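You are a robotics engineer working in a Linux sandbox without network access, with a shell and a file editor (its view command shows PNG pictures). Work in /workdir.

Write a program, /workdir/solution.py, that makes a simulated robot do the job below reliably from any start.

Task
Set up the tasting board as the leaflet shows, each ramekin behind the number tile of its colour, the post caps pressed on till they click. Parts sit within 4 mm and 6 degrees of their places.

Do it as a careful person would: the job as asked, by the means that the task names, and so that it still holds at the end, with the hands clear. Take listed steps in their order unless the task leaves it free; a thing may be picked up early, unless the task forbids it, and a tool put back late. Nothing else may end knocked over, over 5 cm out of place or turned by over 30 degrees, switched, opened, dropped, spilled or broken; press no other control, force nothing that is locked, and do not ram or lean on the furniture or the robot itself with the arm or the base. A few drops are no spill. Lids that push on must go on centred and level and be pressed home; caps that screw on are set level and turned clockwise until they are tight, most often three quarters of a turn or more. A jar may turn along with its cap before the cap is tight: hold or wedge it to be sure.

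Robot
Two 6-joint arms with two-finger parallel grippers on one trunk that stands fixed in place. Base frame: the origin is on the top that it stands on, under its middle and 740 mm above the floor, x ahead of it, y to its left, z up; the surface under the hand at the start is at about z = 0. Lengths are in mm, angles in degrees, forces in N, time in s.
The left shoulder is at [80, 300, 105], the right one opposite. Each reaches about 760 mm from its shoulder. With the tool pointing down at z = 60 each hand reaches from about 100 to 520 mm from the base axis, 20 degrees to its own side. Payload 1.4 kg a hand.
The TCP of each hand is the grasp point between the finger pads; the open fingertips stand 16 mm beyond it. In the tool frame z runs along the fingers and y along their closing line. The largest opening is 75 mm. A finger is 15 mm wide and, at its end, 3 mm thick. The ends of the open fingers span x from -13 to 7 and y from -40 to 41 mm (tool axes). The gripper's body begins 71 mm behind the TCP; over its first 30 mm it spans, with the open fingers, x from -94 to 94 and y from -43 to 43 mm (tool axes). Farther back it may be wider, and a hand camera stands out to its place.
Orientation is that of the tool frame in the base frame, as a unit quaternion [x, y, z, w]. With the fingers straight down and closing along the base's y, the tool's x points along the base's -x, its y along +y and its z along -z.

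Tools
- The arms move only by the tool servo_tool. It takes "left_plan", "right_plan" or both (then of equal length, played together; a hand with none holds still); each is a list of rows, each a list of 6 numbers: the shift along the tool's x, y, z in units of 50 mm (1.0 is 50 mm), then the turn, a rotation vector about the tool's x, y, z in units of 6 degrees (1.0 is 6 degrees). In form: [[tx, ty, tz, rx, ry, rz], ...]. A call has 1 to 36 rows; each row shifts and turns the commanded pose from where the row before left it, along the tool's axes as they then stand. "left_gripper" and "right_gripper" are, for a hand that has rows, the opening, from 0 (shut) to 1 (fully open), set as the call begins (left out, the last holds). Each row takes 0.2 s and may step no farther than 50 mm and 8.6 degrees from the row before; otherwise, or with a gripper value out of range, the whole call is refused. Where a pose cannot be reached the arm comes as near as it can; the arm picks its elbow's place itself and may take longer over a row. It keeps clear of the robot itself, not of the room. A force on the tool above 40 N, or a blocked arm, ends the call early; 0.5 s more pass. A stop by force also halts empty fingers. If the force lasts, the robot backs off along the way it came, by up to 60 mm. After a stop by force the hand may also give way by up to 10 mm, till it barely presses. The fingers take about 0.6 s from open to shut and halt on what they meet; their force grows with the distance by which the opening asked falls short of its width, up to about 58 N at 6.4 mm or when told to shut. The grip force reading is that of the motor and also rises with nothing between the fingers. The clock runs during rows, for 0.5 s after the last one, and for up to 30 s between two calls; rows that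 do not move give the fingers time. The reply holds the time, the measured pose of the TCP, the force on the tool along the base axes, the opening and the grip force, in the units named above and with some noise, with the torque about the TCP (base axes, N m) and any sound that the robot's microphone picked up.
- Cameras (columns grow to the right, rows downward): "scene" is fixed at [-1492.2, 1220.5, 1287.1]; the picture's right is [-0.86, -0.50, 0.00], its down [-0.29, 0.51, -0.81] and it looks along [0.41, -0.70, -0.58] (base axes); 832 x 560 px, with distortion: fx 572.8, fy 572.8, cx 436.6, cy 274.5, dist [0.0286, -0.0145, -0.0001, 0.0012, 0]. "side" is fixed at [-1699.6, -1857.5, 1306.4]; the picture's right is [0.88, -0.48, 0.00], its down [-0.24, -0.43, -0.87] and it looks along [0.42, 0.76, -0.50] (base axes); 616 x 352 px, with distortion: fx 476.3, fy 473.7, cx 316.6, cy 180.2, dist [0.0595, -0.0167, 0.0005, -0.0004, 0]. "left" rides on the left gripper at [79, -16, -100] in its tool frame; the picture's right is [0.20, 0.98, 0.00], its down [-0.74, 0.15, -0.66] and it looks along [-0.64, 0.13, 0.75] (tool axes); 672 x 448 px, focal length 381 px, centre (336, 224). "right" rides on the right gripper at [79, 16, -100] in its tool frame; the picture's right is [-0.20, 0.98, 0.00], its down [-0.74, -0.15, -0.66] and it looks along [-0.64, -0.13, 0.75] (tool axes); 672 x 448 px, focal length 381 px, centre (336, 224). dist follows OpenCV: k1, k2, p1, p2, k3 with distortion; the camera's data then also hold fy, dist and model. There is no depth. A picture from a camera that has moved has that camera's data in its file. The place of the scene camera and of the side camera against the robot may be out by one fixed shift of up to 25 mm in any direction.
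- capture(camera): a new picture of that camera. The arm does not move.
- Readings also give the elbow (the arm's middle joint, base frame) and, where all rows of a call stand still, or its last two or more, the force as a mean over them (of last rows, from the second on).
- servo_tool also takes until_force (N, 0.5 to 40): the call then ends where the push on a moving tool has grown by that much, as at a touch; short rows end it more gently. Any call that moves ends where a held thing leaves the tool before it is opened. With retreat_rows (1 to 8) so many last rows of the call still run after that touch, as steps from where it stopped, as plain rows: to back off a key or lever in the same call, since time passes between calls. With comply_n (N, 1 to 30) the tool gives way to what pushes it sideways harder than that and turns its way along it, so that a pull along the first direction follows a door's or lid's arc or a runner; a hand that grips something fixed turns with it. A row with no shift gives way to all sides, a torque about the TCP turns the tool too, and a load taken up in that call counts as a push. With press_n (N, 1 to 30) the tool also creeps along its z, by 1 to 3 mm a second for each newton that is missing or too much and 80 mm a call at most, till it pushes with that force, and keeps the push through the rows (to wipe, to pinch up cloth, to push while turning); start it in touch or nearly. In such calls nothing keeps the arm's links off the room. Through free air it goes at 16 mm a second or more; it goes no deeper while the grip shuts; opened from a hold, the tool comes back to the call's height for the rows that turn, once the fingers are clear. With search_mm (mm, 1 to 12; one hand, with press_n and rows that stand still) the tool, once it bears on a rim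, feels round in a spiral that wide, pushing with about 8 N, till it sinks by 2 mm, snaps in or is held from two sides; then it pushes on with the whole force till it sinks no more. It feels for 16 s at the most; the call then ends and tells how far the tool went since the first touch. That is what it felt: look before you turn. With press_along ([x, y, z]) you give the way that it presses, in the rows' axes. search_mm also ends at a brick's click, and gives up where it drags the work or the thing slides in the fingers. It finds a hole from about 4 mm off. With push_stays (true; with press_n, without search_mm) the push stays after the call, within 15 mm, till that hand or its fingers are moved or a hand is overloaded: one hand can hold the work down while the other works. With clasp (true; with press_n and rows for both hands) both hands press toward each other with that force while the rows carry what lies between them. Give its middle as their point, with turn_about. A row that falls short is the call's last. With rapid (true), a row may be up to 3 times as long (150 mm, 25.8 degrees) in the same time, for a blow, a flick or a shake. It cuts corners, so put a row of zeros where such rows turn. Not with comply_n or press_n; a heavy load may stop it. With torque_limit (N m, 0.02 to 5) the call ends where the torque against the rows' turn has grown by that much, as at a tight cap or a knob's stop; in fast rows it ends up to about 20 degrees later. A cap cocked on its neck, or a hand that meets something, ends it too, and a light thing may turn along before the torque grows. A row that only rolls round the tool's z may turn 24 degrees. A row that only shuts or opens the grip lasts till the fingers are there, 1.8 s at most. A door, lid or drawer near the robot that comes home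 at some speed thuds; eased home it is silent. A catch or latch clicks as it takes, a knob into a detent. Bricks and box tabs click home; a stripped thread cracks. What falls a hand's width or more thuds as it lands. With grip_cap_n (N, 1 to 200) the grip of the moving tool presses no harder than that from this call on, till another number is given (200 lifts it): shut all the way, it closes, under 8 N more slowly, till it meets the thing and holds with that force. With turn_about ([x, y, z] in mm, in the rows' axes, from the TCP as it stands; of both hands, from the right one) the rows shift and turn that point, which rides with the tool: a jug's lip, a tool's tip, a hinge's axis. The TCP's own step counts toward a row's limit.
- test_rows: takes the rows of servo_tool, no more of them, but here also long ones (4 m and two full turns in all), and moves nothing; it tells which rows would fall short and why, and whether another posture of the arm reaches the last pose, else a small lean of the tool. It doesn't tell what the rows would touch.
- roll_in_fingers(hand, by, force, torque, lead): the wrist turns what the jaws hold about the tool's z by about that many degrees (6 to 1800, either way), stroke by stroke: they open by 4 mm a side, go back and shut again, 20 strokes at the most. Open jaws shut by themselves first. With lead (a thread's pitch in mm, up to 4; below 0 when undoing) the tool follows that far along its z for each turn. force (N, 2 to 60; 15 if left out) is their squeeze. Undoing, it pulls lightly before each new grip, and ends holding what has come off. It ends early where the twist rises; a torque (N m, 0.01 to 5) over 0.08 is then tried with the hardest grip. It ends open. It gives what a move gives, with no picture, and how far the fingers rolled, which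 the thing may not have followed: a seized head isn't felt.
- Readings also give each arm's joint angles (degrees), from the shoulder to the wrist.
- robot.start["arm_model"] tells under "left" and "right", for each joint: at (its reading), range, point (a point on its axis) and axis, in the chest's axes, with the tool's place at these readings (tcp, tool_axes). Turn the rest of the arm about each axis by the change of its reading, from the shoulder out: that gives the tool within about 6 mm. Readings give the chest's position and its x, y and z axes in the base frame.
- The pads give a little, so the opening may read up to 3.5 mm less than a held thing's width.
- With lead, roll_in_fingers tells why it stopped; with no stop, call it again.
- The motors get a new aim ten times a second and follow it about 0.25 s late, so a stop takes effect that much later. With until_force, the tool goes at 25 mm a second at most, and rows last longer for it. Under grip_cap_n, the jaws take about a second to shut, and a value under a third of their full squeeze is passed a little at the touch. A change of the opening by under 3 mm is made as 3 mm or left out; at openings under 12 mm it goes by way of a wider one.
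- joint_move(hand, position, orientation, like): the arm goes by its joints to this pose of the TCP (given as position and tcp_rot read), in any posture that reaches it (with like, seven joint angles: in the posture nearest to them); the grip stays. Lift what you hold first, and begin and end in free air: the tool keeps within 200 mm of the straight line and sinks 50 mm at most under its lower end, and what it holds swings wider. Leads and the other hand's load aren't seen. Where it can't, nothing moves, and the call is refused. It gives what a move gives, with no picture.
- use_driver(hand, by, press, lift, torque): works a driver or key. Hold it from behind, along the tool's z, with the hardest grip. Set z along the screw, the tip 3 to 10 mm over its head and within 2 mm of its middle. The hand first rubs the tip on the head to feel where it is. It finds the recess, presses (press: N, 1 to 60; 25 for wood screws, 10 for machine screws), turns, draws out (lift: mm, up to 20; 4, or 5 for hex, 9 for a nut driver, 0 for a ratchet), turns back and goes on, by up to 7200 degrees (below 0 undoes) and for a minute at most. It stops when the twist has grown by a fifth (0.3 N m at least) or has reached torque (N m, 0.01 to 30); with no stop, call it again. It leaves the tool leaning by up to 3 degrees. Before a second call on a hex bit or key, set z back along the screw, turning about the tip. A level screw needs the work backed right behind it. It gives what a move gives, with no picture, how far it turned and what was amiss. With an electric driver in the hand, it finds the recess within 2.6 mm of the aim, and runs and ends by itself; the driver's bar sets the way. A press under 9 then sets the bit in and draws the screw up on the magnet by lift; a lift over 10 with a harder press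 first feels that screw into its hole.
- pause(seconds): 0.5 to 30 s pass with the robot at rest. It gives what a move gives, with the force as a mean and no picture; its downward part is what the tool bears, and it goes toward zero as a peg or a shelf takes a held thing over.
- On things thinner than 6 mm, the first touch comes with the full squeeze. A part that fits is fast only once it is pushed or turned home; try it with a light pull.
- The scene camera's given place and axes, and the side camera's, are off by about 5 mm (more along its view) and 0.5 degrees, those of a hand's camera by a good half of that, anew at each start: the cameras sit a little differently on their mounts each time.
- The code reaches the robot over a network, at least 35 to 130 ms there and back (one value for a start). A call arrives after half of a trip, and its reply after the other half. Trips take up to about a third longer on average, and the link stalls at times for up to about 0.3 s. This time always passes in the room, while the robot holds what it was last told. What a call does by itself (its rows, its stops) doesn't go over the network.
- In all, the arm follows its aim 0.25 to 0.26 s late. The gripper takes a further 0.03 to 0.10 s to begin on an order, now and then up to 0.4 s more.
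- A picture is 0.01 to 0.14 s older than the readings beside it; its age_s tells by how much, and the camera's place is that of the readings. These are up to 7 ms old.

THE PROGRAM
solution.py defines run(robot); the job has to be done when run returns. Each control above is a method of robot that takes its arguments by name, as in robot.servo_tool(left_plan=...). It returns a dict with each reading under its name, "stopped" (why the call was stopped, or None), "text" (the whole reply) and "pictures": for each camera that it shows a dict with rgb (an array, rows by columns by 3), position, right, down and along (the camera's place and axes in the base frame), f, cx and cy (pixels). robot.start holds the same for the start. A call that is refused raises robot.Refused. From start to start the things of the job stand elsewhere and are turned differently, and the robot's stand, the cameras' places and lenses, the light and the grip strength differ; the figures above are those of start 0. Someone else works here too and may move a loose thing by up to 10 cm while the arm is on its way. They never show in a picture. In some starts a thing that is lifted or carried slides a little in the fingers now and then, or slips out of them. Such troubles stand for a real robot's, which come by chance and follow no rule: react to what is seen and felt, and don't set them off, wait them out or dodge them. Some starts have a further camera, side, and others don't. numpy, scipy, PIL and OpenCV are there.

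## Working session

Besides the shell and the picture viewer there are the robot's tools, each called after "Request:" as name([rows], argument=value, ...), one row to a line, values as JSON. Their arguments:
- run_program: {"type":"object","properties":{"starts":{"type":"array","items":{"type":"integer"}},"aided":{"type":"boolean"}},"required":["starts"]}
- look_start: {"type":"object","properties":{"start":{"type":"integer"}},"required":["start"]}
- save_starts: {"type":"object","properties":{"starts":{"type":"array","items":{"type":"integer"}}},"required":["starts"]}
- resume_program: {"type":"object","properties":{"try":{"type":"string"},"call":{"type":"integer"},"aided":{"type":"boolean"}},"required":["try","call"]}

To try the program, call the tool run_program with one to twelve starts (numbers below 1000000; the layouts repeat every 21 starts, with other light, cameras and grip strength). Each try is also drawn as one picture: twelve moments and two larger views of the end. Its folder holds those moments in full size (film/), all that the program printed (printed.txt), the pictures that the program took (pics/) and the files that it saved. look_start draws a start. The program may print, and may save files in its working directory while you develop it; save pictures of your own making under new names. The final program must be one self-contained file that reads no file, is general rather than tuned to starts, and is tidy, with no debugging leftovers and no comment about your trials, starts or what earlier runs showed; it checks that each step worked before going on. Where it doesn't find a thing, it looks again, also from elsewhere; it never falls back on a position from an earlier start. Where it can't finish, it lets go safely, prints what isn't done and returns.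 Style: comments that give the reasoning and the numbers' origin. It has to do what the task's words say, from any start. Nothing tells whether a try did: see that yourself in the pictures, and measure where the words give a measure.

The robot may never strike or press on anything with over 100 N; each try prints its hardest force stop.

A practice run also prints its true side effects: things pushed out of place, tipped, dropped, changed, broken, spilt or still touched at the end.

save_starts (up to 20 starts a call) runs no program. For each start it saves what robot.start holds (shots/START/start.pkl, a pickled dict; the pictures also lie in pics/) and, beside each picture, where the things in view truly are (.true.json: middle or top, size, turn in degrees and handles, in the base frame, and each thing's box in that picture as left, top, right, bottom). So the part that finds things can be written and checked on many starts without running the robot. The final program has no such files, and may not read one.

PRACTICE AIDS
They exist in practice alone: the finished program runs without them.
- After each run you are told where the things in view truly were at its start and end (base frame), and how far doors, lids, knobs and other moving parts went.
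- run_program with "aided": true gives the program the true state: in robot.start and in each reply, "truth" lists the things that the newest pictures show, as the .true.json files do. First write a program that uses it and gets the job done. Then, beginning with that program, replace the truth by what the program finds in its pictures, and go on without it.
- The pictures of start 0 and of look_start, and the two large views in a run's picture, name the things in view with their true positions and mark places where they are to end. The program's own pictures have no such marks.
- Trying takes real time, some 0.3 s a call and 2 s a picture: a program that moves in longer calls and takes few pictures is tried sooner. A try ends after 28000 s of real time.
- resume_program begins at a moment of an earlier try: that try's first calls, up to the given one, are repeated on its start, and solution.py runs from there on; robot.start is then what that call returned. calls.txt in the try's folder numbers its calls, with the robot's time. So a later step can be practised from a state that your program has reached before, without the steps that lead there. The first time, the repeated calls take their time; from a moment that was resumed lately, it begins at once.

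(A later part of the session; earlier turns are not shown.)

View /tmp/caps.png

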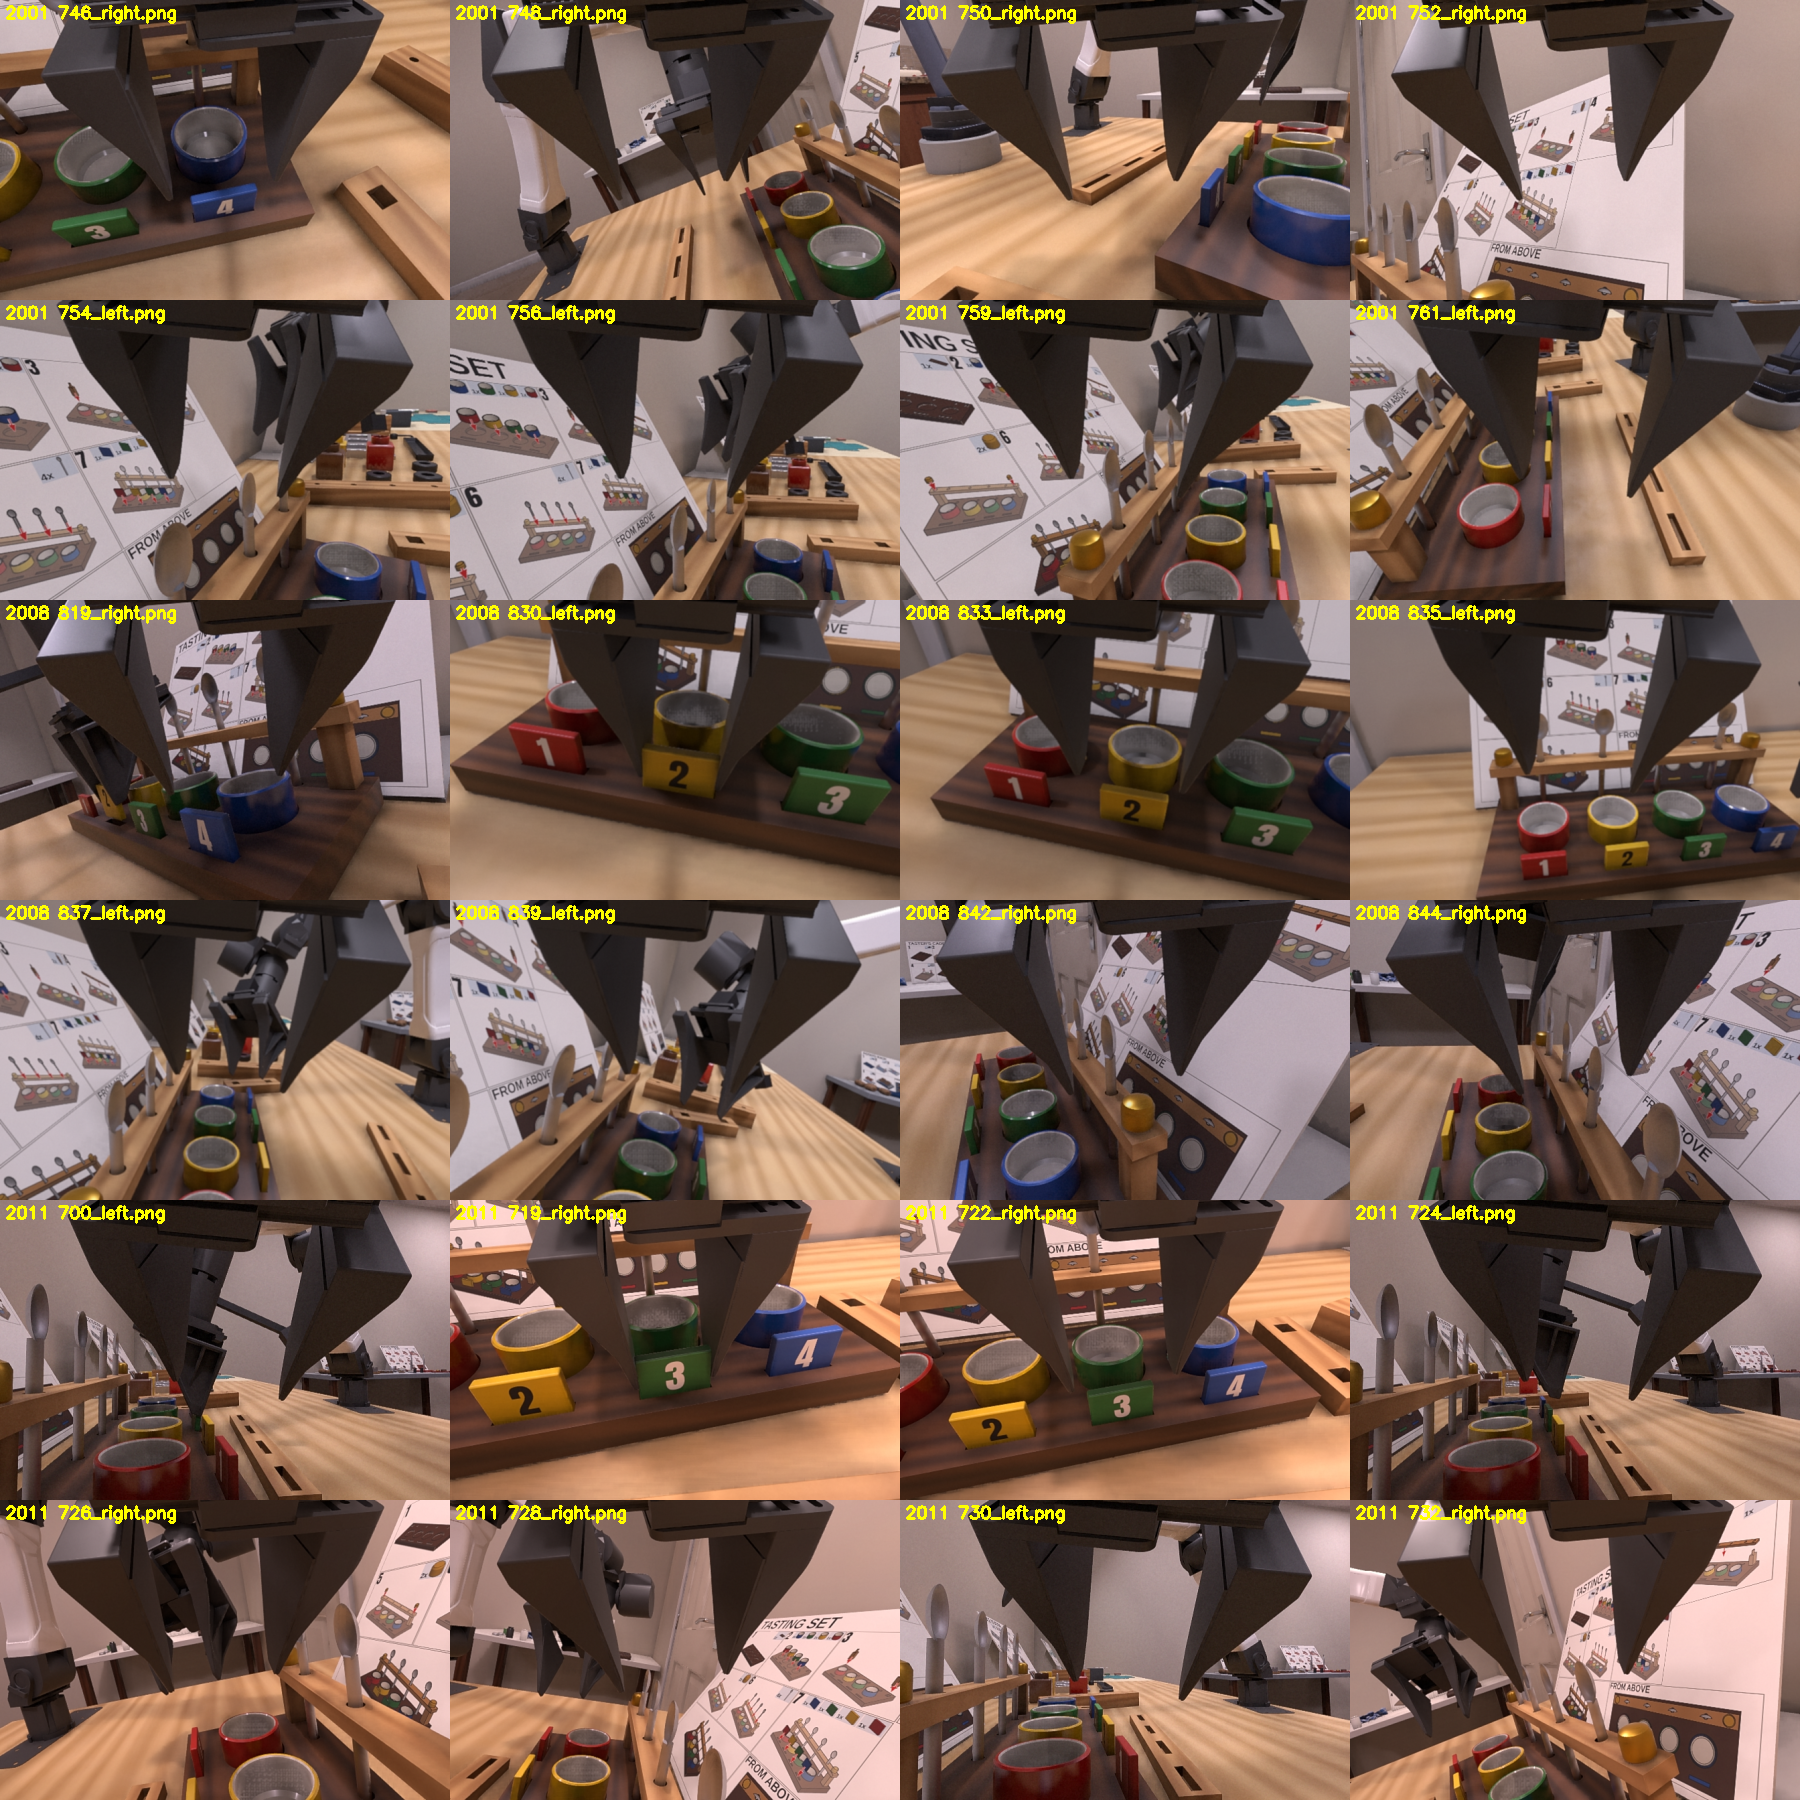

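```bash
cd /workdir && cat src/head.txt && wc src/*.py && sed -n 1,330p src/h_job.py
```

```text
"""Sets up the tasting board in the leaflet's order: ramekins, posts, rail, caps, spoons, tiles.

The holes leave about half a millimetre of play, while the arms' readings are off by degrees. So
everything is measured with the two hand cameras, by fitting each thing's known edges to their
pictures, and one Kalman filter ties those fits to the arms' errors. While one hand puts a part in,
the other watches from the side.
"""
from collections import Counter
from contextlib import contextmanager
from copy import copy
from functools import cached_property
from heapq import heappop, heappush

import cv2
import numpy as np
from scipy.sparse.csgraph import shortest_path
from scipy.optimize import linear_sum_assignment
from scipy.spatial import ConvexHull, KDTree
from scipy.spatial.transform import Rotation
   186   1076   7545 src/a_geom.py
   127    916   7077 src/b_arm.py
   263   1947  14791 src/c_shapes.py
   193   1408  11236 src/d_sight.py
   330   2081  16588 src/e_world.py
   190   1787  12259 src/f_plan.py
   421   2962  24332 src/g_scout.py
   755   5019  41977 src/h_job.py
  2465  17196 135805 total
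from g_scout import *
from collections import Counter
from contextlib import contextmanager
from heapq import heappop, heappush


# ---------------------------------------------------------------- the job

class Place:
    """Where a part can stand: at the pose T on a parent. On its way down it has to enter a hole,
    or go onto a peg, at each of the heights in gates."""

    def __init__(self, kind, parent, T, gates=(), colour=None):
        self.kind, self.parent, self.T, self.gates, self.colour = kind, parent, T, gates, colour
        self.rise = max(gates, default=0) + 12


# The points of each part that have to hit their mark, by how many mm they may miss it, and by how
# many degrees the part may lean.
AIMS = {"ramekin": ([[0, 0, 0]], 0.6, 1.5), "post": ([[-7, -7, 0], [7, 7, 0]], 0.3, 1.5),
        "rail": ([[-POST_X, 0, 0], [POST_X, 0, 0]], 0.55, 0.5), "cap": ([[0, 0, 0]], 0.45, 1.5),
        "spoon": ([[0, 0, 0]], 0.4, 0.7), "tile": ([[-20, 0, 0], [20, 0, 0]], 0.35, 1.5)}
# How deep the parts sit in their stands.
SUNK = {"post": 14, "spoon": 27, "tile": 9}
# The slants in degrees at which a fallen part is looked for; it may lean on something.
SLANTS = {"ramekin": range(0, 181, 15), "post": [0, *range(30, 151, 12)], "rail": range(0, 31, 3),
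          "cap": range(0, 181, 30), "spoon": range(6, 161, 7), "tile": range(0, 91, 15)}
COMPASS = turn(2, np.arange(0, 360, 10) * DEG)


def around(thing, reach):
    """The corners of a square about a thing on the table."""
    return apply(thing.T, thing.shape.centre)[:2] + [[-reach, -reach], [reach, reach]]


def tipped(T):
    return T[2, 2] < np.cos(12 * DEG)


def grounded(part, T):
    """The pose, turned like T, in which a part touches the table with its middle over the origin."""
    return shifted(T, -np.append(apply(T, part.shape.centre)[:2], apply(T, part.shape.corners)[:, 2].min()))


def rests(part):
    """The ways in which a part may come to rest: on the table, a stand, the board, the ramekins or the rail."""
    R = turn(int(part.kind == "rail"), np.radians(SLANTS[part.kind]))
    R = np.vstack([R, {"tile": R @ turn(1, np.pi / 2), "rail": R[:3] @ turn(0, np.pi / 2)}.get(part.kind, R[:0])])  # on a side edge
    return [raised(grounded(part, T), z) for T in pose(R=R) for z in (0, 12, BOARD_TOP, 50, 86)]


class Job(Scout):
    def __init__(self, robot):
        super().__init__(robot)
        self.steps, self.first, self.tried, self.troubles = {}, {}, Counter(), []
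        # Of the carry that is under way: where from, where to, and the place that the part is in.
        self.origin = self.target = self.inside = None

    def places(self):
        """The leaflet's steps, in its order."""
        board = self.board
        return {"ramekin": [Place("ramekin", board, flat(x, RECESS_Y, 16), (8,), k) for k, x in enumerate(COLUMNS)],
                "post": [Place("post", board, flat(x, RAIL_Y, 10), (14,)) for x in (-POST_X, POST_X)],
                "rail": [Place("rail", board, flat(0, RAIL_Y, 74), (22,))],
                "cap": [Place("cap", board, flat(x, RAIL_Y, 86), (10,)) for x in (-POST_X, POST_X)],
                "spoon": [Place("spoon", board, flat(x, RAIL_Y, 16), (70, 8)) for x in COLUMNS],
                "tile": [Place("tile", board, flat(x, SLOT_Y, 14), (10,), k) for k, x in enumerate(COLUMNS)]}

    def goal(self, part, place, like=None):
        """The place's pose, turned as far as the part's symmetry allows towards the pose like."""
        T, turns = self.pose(place), TURNS[part.kind]
        R = T[:3, :3].T @ (self.world.where(part) if like is None else like)[:3, :3]
        spin = np.arctan2(R[1, 0] - R[0, 1], R[0, 0] + R[1, 1])
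        return T @ flat(0, 0, 0, np.round(spin * turns / (2 * np.pi)) * 2 * np.pi / turns if turns else spin)

    def error(self, part, place):
        """The part's shift and turn from its place, in the place's axes."""
        return offset(self.goal(part, place), self.world.where(part))

    def sits(self, part, place, spin=5.5):
        """Whether the part is in that place, and turned from it by no more than so many degrees."""
        error = self.error(part, place)
        return not part.lost and max(np.linalg.norm(error[:3]) / 3.5, np.hypot(*error[3:5]) / (5 * DEG), abs(error[5]) / (spin * DEG)) < 1

    def height(self, part, place):
        """How far the part still stands above its place, at its higher end."""
        keys = AIMS[part.kind][0]
        return (apply(self.world.where(part), keys) - apply(self.goal(part, place), keys))[:, 2].max()

    def pose(self, place):
        return self.world.where(place.parent) @ place.T

    def home(self, part):
        """The place that a part is in now."""
        if part.seat:
            return part.seat
        if part.parent and part.parent.kind.endswith("stand"):
            return Place(part.kind, part.parent, part.T, (SUNK[part.kind],))
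        over = [p for p in self.steps[part.kind]
                if np.linalg.norm(adjoint(pose([0, 0, -p.gates[0]])) @ self.error(part, p) * [1, 1, 0, 20, 20, 0]) < 10]
        return Place(part.kind, part.parent, part.T, over[0].gates if over else ())

    def vacant(self, place, part):
        return all(t is part or t.lost or np.linalg.norm((self.world.where(t) - self.pose(place))[:2, 3]) > 20
                   for t in self.world.all(place.kind))

    def berths(self, part, spins=(0,)):
        """The places in the stand that such parts come in."""
        return [Place(part.kind, stand, seat @ flat(0, 0, 0, a * DEG), (SUNK[part.kind],))
                for stand in self.world.all(part.kind + " stand") for seat in SEATS[part.kind] for a in spins]

    def spots(self, part, ways, count):
        """Free places on the table, away from the arms' feet, for a part that is turned in one of those ways."""
        world, ways = self.world, [grounded(part, pose(R=R)) for R in ways]
        T = np.array([pose([x, y, 0]) @ world.rng.choice(ways) for x in range(190, 500, 20) for y in range(-400, 410, 20)
                      if all(np.linalg.norm([x, y, 0] - hand.chain.base) > 220 for hand in self.hands)])
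        wide, near = Space(world, self.hands[0], [part], other=False).solids, Solids(world.placed([part]))
        T = T[(wide.gaps(part.shape, raised(T, 30), 40) > 5) & (near.gaps(part.shape, T, 40) > 18)]
        return [Place(part.kind, None, U) for U in world.rng.permutation(T)[:count]]

    def stops(self, part):
        """Places to stand a part on its way, to take it anew with another grip or hand. Spoons and
        tiles can't stand by themselves, but a spoon goes into its stand turned anyhow."""
        berths = self.berths(part, range(0, 360, 45) if part.kind == "spoon" else [0])
        return berths + self.spots(part, [turn(2, heading(self.board.T))], 30 * (part.kind not in ("spoon", "tile")))

    def plan(self, kind):
        """The next carry towards having all parts of a kind in their places: hand, part, grip and
        where to; or None if they are all there."""
        parts = self.world.all(kind)
        for part in parts:
            if kind in LYING and tipped(self.world.where(part)):
                return self.stand_up(part)
        return self.search(parts, GRIPS[kind], self.steps[kind], lambda: self.stops(parts[0]))

    def stand_up(self, part):
        """The next carry towards having a fallen part upright; it may first have to be laid down
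        another way round. The tool can't lean much more than 40 degrees near the table, so it helps
        that squat parts right themselves from a lean, and that a tile falls flat from one."""
        T, round_ = self.world.where(part), not TURNS[part.kind]
        goals, flat_down = self.steps[part.kind] + self.stops(part), laid(part, T)[:3, :3]
        beds = [R @ turn(1, a * DEG * round_) @ flat_down for R in COMPASS for a in (0, 18 * (T[2, 2] < -0.5))]
        if round_:
            goals += self.spots(part, COMPASS @ turn(1, 27 * DEG), 20)
        if part.kind == "rail":  # from its narrow side it topples at 27 degrees; the fingertips need 6 mm under it
            goals += [Place("rail", None, flat(*U[:2, 3], 6 * bool(roll), heading(U)) @ grounded(part, pose(R=turn(0, roll * DEG))))
                      for U in [T, self.first[part]] + [place.T for place in goals[1:7]] for roll in (-126, -54, 0, 54, 126)]
        if part.kind == "tile" and abs(T[2, 1]) < 0.7:
            beds += list(COMPASS @ Rotation.from_rotvec(0.7 * np.cross(T[:3, :3] @ flat_down[2], [0, 0, 1])).as_matrix() @ T[:3, :3])
        return self.search([part], GRIPS[part.kind] + rescues(part, T), [place for place in goals if self.vacant(place, part)],
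                           lambda: self.spots(part, beds, 25))

    def search(self, parts, grips, goals, more):
        """The first of the easiest series of carries (by A*) that gets the parts to the goals.
        more() gives places where they may stop on the way."""
        world, kind = self.world, parts[0].kind
        known, stops, start = {}, [], tuple(self.home(part) for part in parts)
        # A grip that has been tried on a part before counts against itself, and a little against its hand.
        worn = np.array([[[self.tried[part, hand, grip.name] for grip in grips] for hand in self.hands] for part in parts])
        worn = 0.5 * worn + 0.3 * worn.sum(2, keepdims=True) ** 2

        def apart(one, other):
            return np.linalg.norm((self.pose(one) - self.pose(other))[:3, 3])

        def ways(place, others):
            near = frozenset(p for p in others if apart(p, place) < 170)
            if (place, near) not in known:
                extra = [(None, SHAPES[kind], self.pose(p)) for p in near]
                spaces = [Space(world, hand, parts, other=False, fence=False, extra=extra) for hand in self.hands]
                brush = place in start and not place.parent
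                costs, tools = zip(*[stances(space, parts[0], self.pose(place), place.rise, grips, brush) for space in spaces])
                known[place, near] = np.array(costs), np.array(tools)
            return known[place, near]

        def carries(i, state, places):
            others = state[:i] + state[i + 1:]
            take, tools = ways(state[i], others)
            for place in places if np.isfinite(take.min()) else ():
                if place is not state[i] and all(apart(p, place) > 40 for p in others):
                    cost = take + ways(place, others)[0] + worn[i]
                    h, k = np.unravel_index(cost.argmin(), cost.shape)
                    grip = copy(grips[k])
                    grip.tool = inv(self.goal(parts[i], state[i])) @ tools[h, k]
                    # Any carry has its risk, and every gate adds to it, as does a carry that must follow.
                    risk = 2.5 + len(place.gates) * (apart(state[i], place) > 4) + 5 * (place in goals and place not in self.steps[kind])
                    risk += tipped(place.T)
                    if np.isfinite(cost[h, k]):
                        yield cost[h, k] + risk, (self.hands[h], parts[i], grip, place)

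        own = [[place for place in goals if place.colour in (None, part.colour)] for part in parts]
        for greed in (7, 20):  # the cost expected for each part that is left; the second finds long series sooner
            heap, count, done = [(0, 0, 0, start, None)], 0, set()
            while heap and len(done) < 200:
                _, _, spent, state, first = heappop(heap)
                wrong = [place not in places for place, places in zip(state, own)]
                key = frozenset(zip((part.colour for part in parts), state))
                if not any(wrong):
                    return first
                if key in done:
                    continue
                done.add(key)
                for i in range(len(parts)):
                    if wrong[i] or kind == "spoon":  # a spoon may have to move on to a hole farther off
                        options = list(carries(i, state, own[i]))
                        if wrong[i] and all(cost > 9 for cost, _ in options):
                            stops = stops or more()
                            options += carries(i, state, stops)
                        for cost, carry in options:
                            left, count = sum(wrong) - wrong[i] + (carry[3] not in goals), count + 1
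                            heappush(heap, (spent + cost + greed * left, count, spent + cost,
                                            state[:i] + (carry[3],) + state[i + 1:], first or carry))
        if kind == "rail" and not parts[0].parent:
            self.drag(parts[0], self.leeway(parts[0]))
        raise Trouble(f"no way is found to get every {kind} to its place")

    def steer(self, hand, wanted, mm, deg, tries=3):
        """Corrects the tool's pose until it is that near to wanted()."""
        for _ in range(tries):
            error = offset(wanted(), self.world.where(hand))
            if np.linalg.norm(error[:3]) < mm and np.linalg.norm(error[3:]) < deg * DEG:
                return
            self.slide(hand, wanted(), mm=12)

    def regain(self, thing):
        """Finds a thing again that isn't seen where it should be: first the stand or board that
        holds it, within a hand's width and a bit, and then the thing itself."""
        root, thing.gauged = thing.line()[-1], False
        if root.kind not in SLANTS:
            if self.inspect(root)[0] < 0.6:
                try:
                    self.find(root, self.views[-2:], around(root, 130), heading(root.T) + np.radians([-60, 60]))
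                finally:
                    root.lost, root.misses = False, 0
            if thing.kind == "spoon":
                self.gauge(thing)
            if root is thing or self.inspect(thing)[0] > 0.45:
                thing.misses = 0
                return
        elif self.inspect(thing, 1)[0] > 0.8:
            return
        self.seek(thing, self.views[-1:])

    def lodged(self, part, place):
        """Looks whether a lost part is in that place, perhaps only part of the way down."""
        world, before = self.world, self.world.save()
        T = inv(place.parent.T) @ self.goal(part, place)
        if part.kind == "spoon":
            T = T @ flat(0, 0, 0, self.error(part, place)[5])
        part.T, part.parent, part.lost = T, place.parent, False
        world.reset(part, doubt(1.5, 3, 3, 2))
        found, sought = world.choose(part, raised([T] * 3, np.linspace(0, place.gates[-1], 3)), doubt(2, 4, 10, 1.5), self.inspect(part)[1])
        if found < max(20, 0.68 * sought):
            world.restore(before)
            part.parent, part.lost = None, True
        return not part.lost

    def seek(self, part, views):
        """Finds a part that has fallen or been moved: in a hole near by, or else wherever it has
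        come to rest, first roughly and then from near by. Each search that fails widens the next."""
        world, anyhow = self.world, ([-np.pi, np.pi], rests(part))
        world.attach(part, None)
        part.lost, part.fallen, part.seat, part.misses, part.gauged = True, True, None, 0, False
        self.tried[part] += 1
        if not any(np.hypot(*self.error(part, place)[:2]) < 15 and self.vacant(place, part) and self.lodged(part, place)
                   for place in self.steps[part.kind] + self.berths(part)):
            last = part.T
            try:
                self.find(part, views, around(part, min(40 + 90 * self.tried[part], 330)), *anyhow)
                self.find(part, self.inspect(part, 2, 2)[1], around(part, 28), *anyhow, looks=2)
            except Trouble:
                part.T, part.lost = last, True
                raise
            if part.kind in TOPS:
                self.tell_ends(part)
            self.level(part)
        self.tried[part] = 0

    def level(self, part):
        """A part that seems to stand or lie nearly flat on the table or the board does so exactly."""
        T, (x, y, _) = part.T, apply(part.T, part.shape.centre)
        ways = [flat(x, y, 0, heading(T))]
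        if part.kind in LYING:
            ways.append(flat(x, y, LYING[part.kind][0], np.arctan2(T[1, 2], T[0, 2])) @ laid(part, T))
        for U in (raised(way, z) for way in ways for z in (0, BOARD_TOP)):
            if np.abs(apply(U, part.shape.corners) - apply(T, part.shape.corners))[:, 2].max() < 3.5:
                self.world.measure(None, part, U, np.linalg.inv(carried(doubt(50, 0.4, 90, 0.2), pose(R=U[:3, :3]))))

    def approach(self, hand, part, grip):
        """Brings the fingers to a part, and looks twice on the way whether it is still there."""
        world = self.world
        tool = lambda: world.where(part) @ grip.tool
        away = lambda: backed(tool(), apply(world.where(part), part.shape.corners)[:, 2].max())
        self.travel(hand, hand.ik(away()), 150, [hand.ik(tool())], grip.opening)
        part.misses = 0
        self.look(hand)
        if not part.misses:
            self.steer(hand, away, 4, 2)
            self.slide(hand, raised(tool(), 5), mm=16)
            self.look(hand)
        if part.misses:
            part.misses = 2
            self.slide(hand, away(), mm=16)
            raise Trouble(f"the {part.kind} isn't where it was")
        if grip.low:  # only fingertips that are right down on the table get hold of something so thin
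            self.steer(hand, lambda: raised(tool(), 4), 1.5, 1.2)
            self.slide(hand, raised(tool(), -3), mm=4, free=False)
            self.play(hand, "ease")
        else:
            self.steer(hand, tool, 1.2, 1.2)
            # Near its own body the robot may hold the arm back. Fingers that only catch a part's top may shoot it off.
            if np.linalg.norm(offset(tool(), world.where(hand))[:3]) > 3 + 2 * self.tried[part, hand, grip.name]:
                self.slide(hand, away(), mm=16)
                raise Trouble(f"the {hand.name} hand doesn't get to the {part.kind}")

    def leeway(self, rail):
        """The shift across the rail that gives it most room."""
        shifts = np.outer([0, -10, 10, -15, 15, -20, 20], turn(2, heading(rail.T))[:, 1])
        return shifts[Solids(self.world.placed([rail])).gaps(rail.shape, pose(shifts) @ rail.T, 20).argmax()]

    def drag(self, rail, shift):
        """Where a neighbour leaves a finger no room, the shut fingertips press on the rail and draw it away."""
        world, top = self.world, apply(rail.T, rail.shape.corners)[:, 2].max()
        face = flat(*apply(rail.T, rail.shape.centre)[:2], top, heading(rail.T))
        grips = [Grip(0, 8, bearing, pitch) for bearing in range(0, 180, 15) for pitch in (0, 12, 24, 36)]
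        costs, tools = zip(*[stances(Space(world, hand, [rail], other=False, fence=False), rail, face, 0, grips) for hand in self.hands])
        h, k = np.unravel_index(np.argmin(costs), np.shape(costs))
        if shift.any() and np.isfinite(costs[h][k]):
            hand, grips[k].tool, grips[k].low = self.hands[h], inv(rail.T) @ tools[h][k], True
            self.approach(hand, rail, grips[k])
            rail.lost, way = True, np.linspace(0, shift + 10 * unit(shift), 4)  # the soft arm trails by some 10 mm
```

```bash
cd /workdir && sed -n 331,760p src/h_job.py
```

```text
            self.move(hand, hand.ik(pose(way) @ raised(world.where(hand), -5)), mm=3, free=False)
            self.let_go(hand, rail, 3)

    def take(self, hand, part, grip):
        world = self.world
        self.tried[part, hand, grip.name] += 1
        self.origin, self.clicked = self.home(part), False
        self.approach(hand, part, grip)
        self.play(hand, "grip", 0, grip.force)
        part.gauged, grip.reading = False, hand.width
        if not -5 < hand.width - grip.width < 3:
            part.misses = 2
            self.let_go(hand, part, grip.opening)
            raise Trouble(f"the fingers missed the {part.kind}")
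        # The pads draw the part to their middle and square it up; a spoon's bowl may stay askew.
        world.attach(part, hand)
        askew = (5 if part.kind == "spoon" else 0.5) * DEG
        world.loosen(part, carried(np.diag(np.square([0.3, 2, 0.3, 0.04, 0.01, 0.04])), part.T))
        to_tool = adjoint(inv(grip.tool))
        world.measure(hand, part, inv(grip.tool), to_tool.T @ np.diag([0, 0.3 ** -2, 0, askew ** -2, 0, askew ** -2]) @ to_tool)
        part.seat, part.grip, self.inside = None, grip, self.origin

    def draw_out(self, hand, part):
        """Lifts the held part straight out of the place that it is in, if any."""
        place, self.inside = self.inside, None
        if place:
            self.slide(hand, raised(self.world.where(hand), max(3, place.rise - self.height(part, place))), mm=8, free=False)
            self.play(hand, "ease")
        if place and place.parent:
            self.world.loosen(place.parent, 0.1 * self.slack(place.parent))

    def let_go(self, hand, part, opening):
        """Opens the fingers without a push left in the arm, and backs them off the part."""
        self.play(hand, "ease")
        self.play(hand, "grip", opening)
        top = apply(self.world.where(part), part.shape.corners)[:, 2].max()
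        self.slide(hand, backed(self.world.where(hand), top), mm=16)

    def blur(self, part, place):
        """The covariance, in the base's axes, of the least sure of the points that are to hit
        their mark, and that point in the part's frame."""
        H, R = self.world.between(place.parent, part)[1], self.world.where(part)[:3, :3]
        moves = [(R @ adjoint(pose(np.negative(key)))[:3] @ H, key) for key in AIMS[part.kind][0]]
        return max(((M @ self.world.P @ M.T, key) for M, key in moves), key=lambda item: item[0].trace())

    def watch(self, hand, part, place, gate):
        """Has the other hand look at the part's foot and its mark from where that tells most."""
        spread, key = self.blur(part, place)
        foot = part.shape.surface[part.shape.surface[:, 2] > 1]
        foot = foot[np.argsort(np.linalg.norm(foot - key, axis=1))[:24]]
        goal = self.goal(part, place)
        mark = apply(raised(goal, gate), key)
        points = np.vstack([apply(self.world.where(part), foot), apply(raised(goal, gate + 0.5), foot[::2] * [1, 1, 0])])

        def worth(camera, visible):
            ray = mark - camera[:3, 3]
            across = (np.eye(3) - np.outer(unit(ray), unit(ray))) / (0.0007 ** 2 * ray @ ray)  # a quarter pixel
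            left = np.linalg.inv(np.linalg.inv(spread + 0.04 * np.eye(3)) + across)
            return visible(points).mean() ** 2 / np.sqrt(left.diagonal() @ [1, 1, 0.3])

        return self.peer(mark, worth, 150, 330, [self.world.other(hand)], postures=self.last_postures(hand, part, goal))

    @staticmethod
    def last_postures(hand, part, goal):
        """The arm's postures with the part at that goal, and after backing off it."""
        tool = goal @ inv(part.T)
        return hand.ik(np.array([tool, backed(tool, apply(goal, part.shape.corners)[:, 2].max())]))

    def sway(self, part, place, gate):
        """How far the pegs or the rail's hole that make a gate stand off their nominal place, for
        each of the part's key points: the posts lean a little in their sockets."""
        world, goal, out = self.world, self.goal(part, place), []
        guides = [t for t in world.all("rail" if part.kind == "spoon" else "post") if t.seat and place.T[2, 3] + gate > 80]
        for mark in apply(raised(goal, gate), AIMS[part.kind][0]):
            guide = min(guides, key=lambda t: np.linalg.norm(world.where(t)[:3, 3] - mark), default=None)
            out.append(apply(world.where(guide) @ inv(self.goal(guide, guide.seat)), mark) - mark if guide else 0 * mark)
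        return (np.array(out) @ goal[:3, :3]).clip(-2.5, 2.5) * [1, 1, 0]

    def landing(self, hand, part, place, height, joints, bias=0):
        """The posture, changed in those joints alone, that puts the part at that height over its
        place; by how much its key points then miss their marks, and how many degrees it is askew."""
        q, keys = hand.true(), np.array(AIMS[part.kind][0], float)
        goal = raised(self.goal(part, place), height)
        marks = apply(goal, keys + bias)
        for _ in range(4):
            T = hand.fk(q) @ part.T
            points, askew = apply(T, keys), rotvec(goal[:3, :3] @ T[:3, :3].T) * [1, 1, 0.3]
            J = np.array([hand.chain.jacobian(q, p) for p in points])
            A, b = [J[:, 2].mean(0)], [(marks - points)[:, 2].mean()]
            if len(joints) > 1:  # a degree of tilt counts as much as a tenth of a millimetre
                A += [*J[:, :2].reshape(-1, 6), *(hand.chain.screws(q)[3:] * [[6], [6], [1.8]])]
                b += [*(marks - points)[:, :2].ravel(), *(6 * askew)]
            q[joints] += np.linalg.lstsq(np.array(A)[:, joints], b, rcond=None)[0]
        return q, np.abs(marks - points)[:, :2].max(), np.linalg.norm(askew) / DEG

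    def hover(self, hand, part, place, gate):
        """Raises the shoulder till the part is clear of the gate. It moves in jerks of up to a degree."""
        for _ in range(3):
            if self.height(part, place) < gate + 2.5 + (part.kind == "rail"):
                self.move(hand, [self.landing(hand, part, place, gate + 1, [1])[0] - [0, 0.8 * DEG, 0, 0, 0, 0]], mm=5)

    def aim(self, hand, part, place, gate, bias, fine):
        """Aims the hovering part with the wrist, whose joints move most smoothly, and with the whole
        arm only if it would end askew. Every move lands about 0.7 mm off by chance, so it is
        repeated till the readings show a lucky one."""
        lean = AIMS[part.kind][2]
        for ease in np.linspace(1, 2, 9):
            self.hover(hand, part, place, gate)
            _, miss, askew = self.landing(hand, part, place, gate, [1], bias)
            if miss < fine * ease and askew < (lean + 0.2) * ease:
                return
            q, _, askew = self.landing(hand, part, place, gate, [1, 3, 4, 5], bias)
            q[1] = hand.true()[1]
            if askew > lean * ease or self.height(part, place) > gate + 16:
                q = self.landing(hand, part, place, gate + 1, list(range(6)), bias)[0] - [0, 0.8 * DEG, 0, 0, 0, 0]
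                self.slide(hand, hand.fk(q), mm=12)
            else:
                self.move(hand, [q])

    def peck(self, hand, part, place, gate):
        """Lowers the part through a gate with the shoulder alone, as each further joint would add
        its own jerk. The arm is so soft that a miss only rests the part on the rim, with about
        4 N, which bends it by 1 to 3 mm more than the readings show. Tells if it went in."""
        depth = 12 if part.kind == "rail" else 8
        self.move(hand, [self.landing(hand, part, place, gate - depth, [1])[0]], mm=2.5, free=False)
        if 1.8 < gate - self.height(part, place) < 5.5:
            self.move(hand, [self.landing(hand, part, place, gate - depth - 3, [1])[0]], mm=2.5, free=False)
        if part.kind == "rail" and gate - self.height(part, place) > 4.5:  # one end may hang, turning it in the fingers
            self.jolted(hand, part, place)
            self.look(hand)
        return self.clicked or gate - self.height(part, place) > 4.5

    def thread(self, hand, part, place, gate):
        """Gets the held part through a gate. After misses the aim is scattered, as widely as the
        pictures leave open and in a widening spiral, and every few tries it is taken anew."""
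        world, (keys, fine, _) = self.world, AIMS[part.kind]
        for attempt in range(18):
            if abs(hand.width - part.grip.reading) > 3:
                raise Trouble(f"the {part.kind} has turned in the fingers")
            if attempt % 3 == 0:
                self.aim(hand, part, place, gate, 0, 2)
                self.jolted(hand, part, place)
                self.sight(hand, part)
                if part.kind == "tile":  # held by its edges it swings easily, which its own camera hardly sees
                    world.loosen(part, 0.15 * self.slack(part))
                if part.kind != "ramekin" or attempt:
                    self.watch(hand, part, place, gate)
                if place.parent.misses > 1:
                    raise Trouble(f"the {place.parent.kind} isn't where it was")
            H = world.between(place.parent, part)[1]
            x = world.rng.multivariate_normal(np.zeros(6), H @ world.P @ H.T, check_valid="ignore") * (attempt > 1)
            bias = turn(2, 2.4 * attempt)[0] * 0.09 * attempt + (x[:3] + np.cross(x[3:], keys)) * [1, 1, 0]
            bias += self.sway(part, place, gate)
            bias -= unit(keys) * (bias * unit(keys)).sum(1).mean()  # the part can't stretch
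            self.aim(hand, part, place, gate, bias, fine)
            if self.peck(hand, part, place, gate):
                return
        raise Trouble(f"the {part.kind} doesn't go in")

    def jolted(self, hand, part, place):
        """After a touch, the arm may have bent unseen, and the part and its place may have shifted."""
        self.world.P[hand.slots[18:], hand.slots[18:]] += (0.1 * DEG) ** 2
        self.world.loosen(part, 0.03 * self.slack(part))
        if place.parent:
            self.world.loosen(place.parent, 0.003 * self.slack(place.parent))

    def sight(self, hand, part):
        """Looks at the held part. If it isn't seen, it may have swung about the pads, or slid along them."""
        world, match = self.world, self.look(hand).get(part)
        if match and not match.good:
            before, pads = world.save(), pose([0, 0, 8])
            swings = raised([pads] * 2, [0, 10])[:, None] @ pose(R=turn(1, np.arange(-60, 61, 10) * DEG)) @ inv(pads)
            found, sought = world.choose(part, swings.reshape(-1, 4, 4) @ part.T, doubt(2, 3, 2, 3), self.views[-1:])
            if found > max(25, 0.68 * sought, 1.8 * match.found):
                raise Trouble(f"the {part.kind} has turned in the fingers")
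            world.restore(before)

    def stance(self, hand, part, place):
        """How awkward it is to put the part there as it is held, and its pose there."""
        part.grip.tool = inv(part.T)
        costs, tools = stances(Space(self.world, hand, other=False, fence=False), part, self.pose(place), place.rise, [part.grip])
        return costs[0], tools[0] @ part.T

    def bring(self, hand, part, place):
        """Carries the held part to a place and through its gates."""
        world = self.world
        self.draw_out(hand, part)
        cost, like = self.stance(hand, part, place)
        if np.isinf(cost):
            raise Trouble(f"the {part.kind} can't be put there as it is held")
        self.travel(hand, hand.ik(raised(like, place.rise) @ inv(part.T)), 0, self.last_postures(hand, part, like))
        world.loosen(part, 0.1 * self.slack(part))
        self.sight(hand, part)
        if place.parent and place.parent.misses:
            place.parent.misses = 2
            raise Trouble(f"the {place.parent.kind} isn't where it was")
        self.inside = place
        for gate in place.gates:
            self.thread(hand, part, place, gate)

    def put(self, hand, part, place):
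        world = self.world
        self.tried[part, place] += 1
        if not (part.kind == "spoon" and self.sits(part, place, 25)):  # such a spoon is turned where it stands
            self.bring(hand, part, place)
        if self.height(part, place) > 3 or part.kind != "cap":
            self.slide(hand, raised(self.goal(part, place), -1) @ inv(part.T), mm=4, free=False)
        self.play(hand, "push", apply(world.where(part), part.shape.centre), 4)
        if place in self.steps["cap"]:
            self.press(hand, part, place)
        elif self.height(part, place) > 1.5:
            self.play(hand, "push", apply(world.where(part), part.shape.centre), 9)
        self.play(hand, "ease", 0.5)
        self.jolted(hand, part, place)
        self.look(hand)
        if place.gates and self.height(part, place) > 3:
            if not self.clicked:
                raise Trouble(f"the {part.kind} doesn't go all the way down")
            self.play(hand, "push", world.where(part)[:3, 3], 9)  # the rail and the post have come up with the cap
            self.play(hand, "ease", 1)
        if place in self.steps["cap"] and not self.clicked:
            print("A cap is down and has been pressed hard, but no click was heard.")
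        self.leave(hand, part, place)

    def leave(self, hand, part, place):
        """Lets go of a part that has got to a place, and sees whether it stays there."""
        self.world.attach(part, place.parent)
        self.inside, part.misses, part.gauged = None, 0, False
        if place in self.steps[part.kind]:
            part.T, part.seat = inv(self.board.T) @ self.goal(part, place), place
        else:
            self.world.loosen(part, self.slack(part))
        self.let_go(hand, part, part.grip.opening)
        part.lost = tipped(place.T)
        self.look(hand)
        part.misses *= 2  # if it isn't seen now, it is looked for at once

    def press(self, hand, part, place):
        """Leans ever harder on a cap till it clicks. If it doesn't, the fingertips may have come
        down on the rail, so they take it anew higher up."""
        for attempt in range(2):
            if attempt and not self.clicked:
                self.play(hand, "ease")
                self.world.attach(part, self.board)
                self.play(hand, "grip", part.grip.opening)
                self.slide(hand, raised(self.world.where(hand), 4))
                self.play(hand, "grip", 0, part.grip.force)
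                self.world.attach(part, hand)
            for newtons in (9, 14, 19, 24, 28, 32):
                if not self.clicked and self.height(part, place) < 5:
                    self.play(hand, "push", self.world.where(part)[:3, 3], newtons)

    def locked(self, thing):
        """Once a cap has clicked, it holds the rail and the posts, and none of them may be lifted."""
        return thing.seat and thing.kind in ("post", "rail", "cap") and any(cap.seat for cap in self.world.all("cap"))

    def unload(self, hand, part):
        """Gets a part out of the hand after a mishap: to where it was going if that is worth
        another try, else back to where it came from, else to any safe place."""
        self.draw_out(hand, part)
        self.refresh()
        self.world.loosen(part, self.slack(part))
        self.sight(hand, part)
        if part.kind == "spoon":
            self.gauge(part)
        else:
            self.inspect(part)
        for place in [self.target, self.origin] + self.stops(part):
            if self.tried[part, place] < 3 and self.vacant(place, part) and np.isfinite(self.stance(hand, part, place)[0]):
                return self.put(hand, part, place)
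        self.set_down(hand, part)

    def set_down(self, hand, part):
        """The last resort: takes a part, however it is held, over a free spot of the table and lowers it."""
        world, space = self.world, Space(self.world, hand, other=False)
        self.draw_out(hand, part)
        tool = raised(world.where(hand), 25 - apply(world.where(part), part.shape.corners)[:, 2].min())
        spots = world.rng.uniform([180, -330, 0], [420, 330, 0], (300, 3)) - hand.chain.base
        swing = np.arctan2(spots[:, 1], spots[:, 0]) - hand.true()[0]
        Q = hand.ik(pose(hand.chain.base + spots + [0, 0, tool[2, 3]], turn(2, swing) @ tool[:3, :3]))
        Q = Q[hand.room(Q) > 8]
        self.travel(hand, Q[space.clearance(Q, reach=40).argmax()])
        self.lower(hand, part)

    def lower(self, hand, part):
        """Lowers a part onto whatever is under it and lets it go; how it ends up is yet to be seen."""
        world = self.world
        Q = hand.ik(raised([world.where(hand)] * 100, -2.0 * np.arange(100)))
        Q = Q[np.logical_and.accumulate(hand.room(Q) > 2)]
        free = np.logical_and.accumulate(Space(world, hand, fence=False).clearance(Q) > -3).sum()
        try:
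            self.slide(hand, raised(world.where(hand), -2.0 * free), mm=6, free=False)
        finally:
            world.attach(part, None)
            part.lost, self.inside = True, None
            self.let_go(hand, part, hand.width + 14)

    def refresh(self):
        """Finds whatever has fallen, or has been missed in two looks running."""
        for thing in self.world.things:
            if thing.lost:
                self.seek(thing, [])
            elif thing.misses > 1 and thing.seat in (None, self.target) and not (thing.line()[-1].parent or self.locked(thing)):
                self.regain(thing)

    def recover(self):
        """Brings the job back to where the hands are empty and all things are accounted for."""
        for hand in self.hands:
            part = self.world.load(hand)
            if part and part.kind == "cap" and self.clicked:
                self.leave(hand, part, self.target)
                continue
            if part:  # a stop halts the fingers, so only shutting them anew tells if they still hold it
                self.play(hand, "grip", 0, part.grip.force)
                part.grip.reading = hand.width
            if part and hand.width < 2:
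                self.world.attach(part, None)
                part.lost, self.inside = True, None
                self.slide(hand, raised(self.world.where(hand), 15))
            elif part and part.kind != "spoon" and abs(hand.width - part.grip.width) > 5:  # caught anyhow as it fell
                self.lower(hand, part)
            elif part:
                self.unload(hand, part)
        self.refresh()

    def check_spoons(self):
        """Nothing keeps a spoon from turning in its hole, so each is measured before it is taken and
        after it is let go. Over 3 degrees off it is put right; with each try a little more will do."""
        def askew(spoon):
            return spoon.seat and not self.sits(spoon, spoon.seat, min(5, 3 + self.tried[spoon, "turn"] / 2))

        for spoon in self.world.all("spoon"):
            if not spoon.gauged or askew(spoon):
                self.gauge(spoon)
            if askew(spoon):
                spoon.seat = None
                self.tried[spoon, "turn"] += 1

    def check_colours(self, kind):
        """Two parts that have both been moved may have been taken for each other, and one that has
        fallen may be upside down. So the finished row is looked over."""
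        parts, views = self.world.all(kind), []
        points = np.vstack([apply(self.world.where(part), TOPS[kind]) for part in parts])
        self.show(points, points.mean(0), views)
        self.tell_colours(parts, views)
        for part in parts:
            if part.fallen:
                self.tell_ends(part)
                part.fallen = not part.seat

    @contextmanager
    def guarded(self):
        """Notes a mishap and goes on. A pose beyond the arm's length gives a ValueError."""
        try:
            yield
        except (Trouble, ValueError) as trouble:
            self.troubles.append(str(trouble))

    def step(self, kind):
        """Carries parts till all of the kind are in place, and tells if they are."""
        patience = len(self.troubles) + 15
        for _ in range(50):
            with self.guarded():
                self.recover()
                if kind == "spoon":
                    self.check_spoons()
                if kind in TOPS and all(part.seat for part in self.world.all(kind)):
                    self.check_colours(kind)
                carry = self.plan(kind)
                if carry is None:
                    return True
                hand, part, grip, self.target = carry
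                self.tried[part, self.target] = 0
                self.take(hand, part, grip)
                self.put(hand, part, self.target)
            if len(self.troubles) >= patience:
                break
        return False

    def review(self):
        """Looks once more at every part on the board, and tells if all are as they should be."""
        parts = [thing for thing in self.world.things if thing.seat]
        for part in parts:
            part.misses, part.gauged = 1, False
        self.check_spoons()
        for part in parts:
            if part.misses and self.inspect(part, 3)[0] < 0.35 and not self.locked(part):
                self.seek(part, self.views[-3:])
            if part.seat and not self.sits(part, part.seat):
                self.inspect(part)
                part.seat = part.seat if self.sits(part, part.seat) or self.locked(part) else None
        return all(part.seat for part in parts)

    def work(self):
        self.survey()
        self.steps, self.first = self.places(), {thing: thing.T for thing in self.world.things}
        for _ in range(5):
            with self.guarded():
                if not all(self.step(kind) for kind in self.steps) or self.review():
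                    break

    def finish(self):
        """Leaves the hands empty and clear of everything, and tells what went wrong and what isn't done."""
        for hand in sorted(self.hands, key=lambda hand: not self.world.load(hand)):
            for rid in (self.set_down, self.set_down, self.lower, self.lower):
                with self.guarded():
                    if self.world.load(hand):
                        rid(hand, self.world.load(hand))
                    self.make_room(hand)
                    break
        done = Counter(t.kind for t in self.world.things if t.seat and self.sits(t, t.seat))
        left = {kind: len(places) - done[kind] for kind, places in self.steps.items()}
        for trouble, times in Counter(self.troubles).items():
            print(f"Mishap ({times} x): {trouble}")
        if left and not any(left.values()):
            print("The tasting board is set up.")
        else:
            print("Not in place:", ", ".join(f"{kind} x {n}" for kind, n in left.items() if n) or "every part")


def run(robot):
    job = Job(robot)
    with job.guarded():
        job.work()
    job.finish()
```

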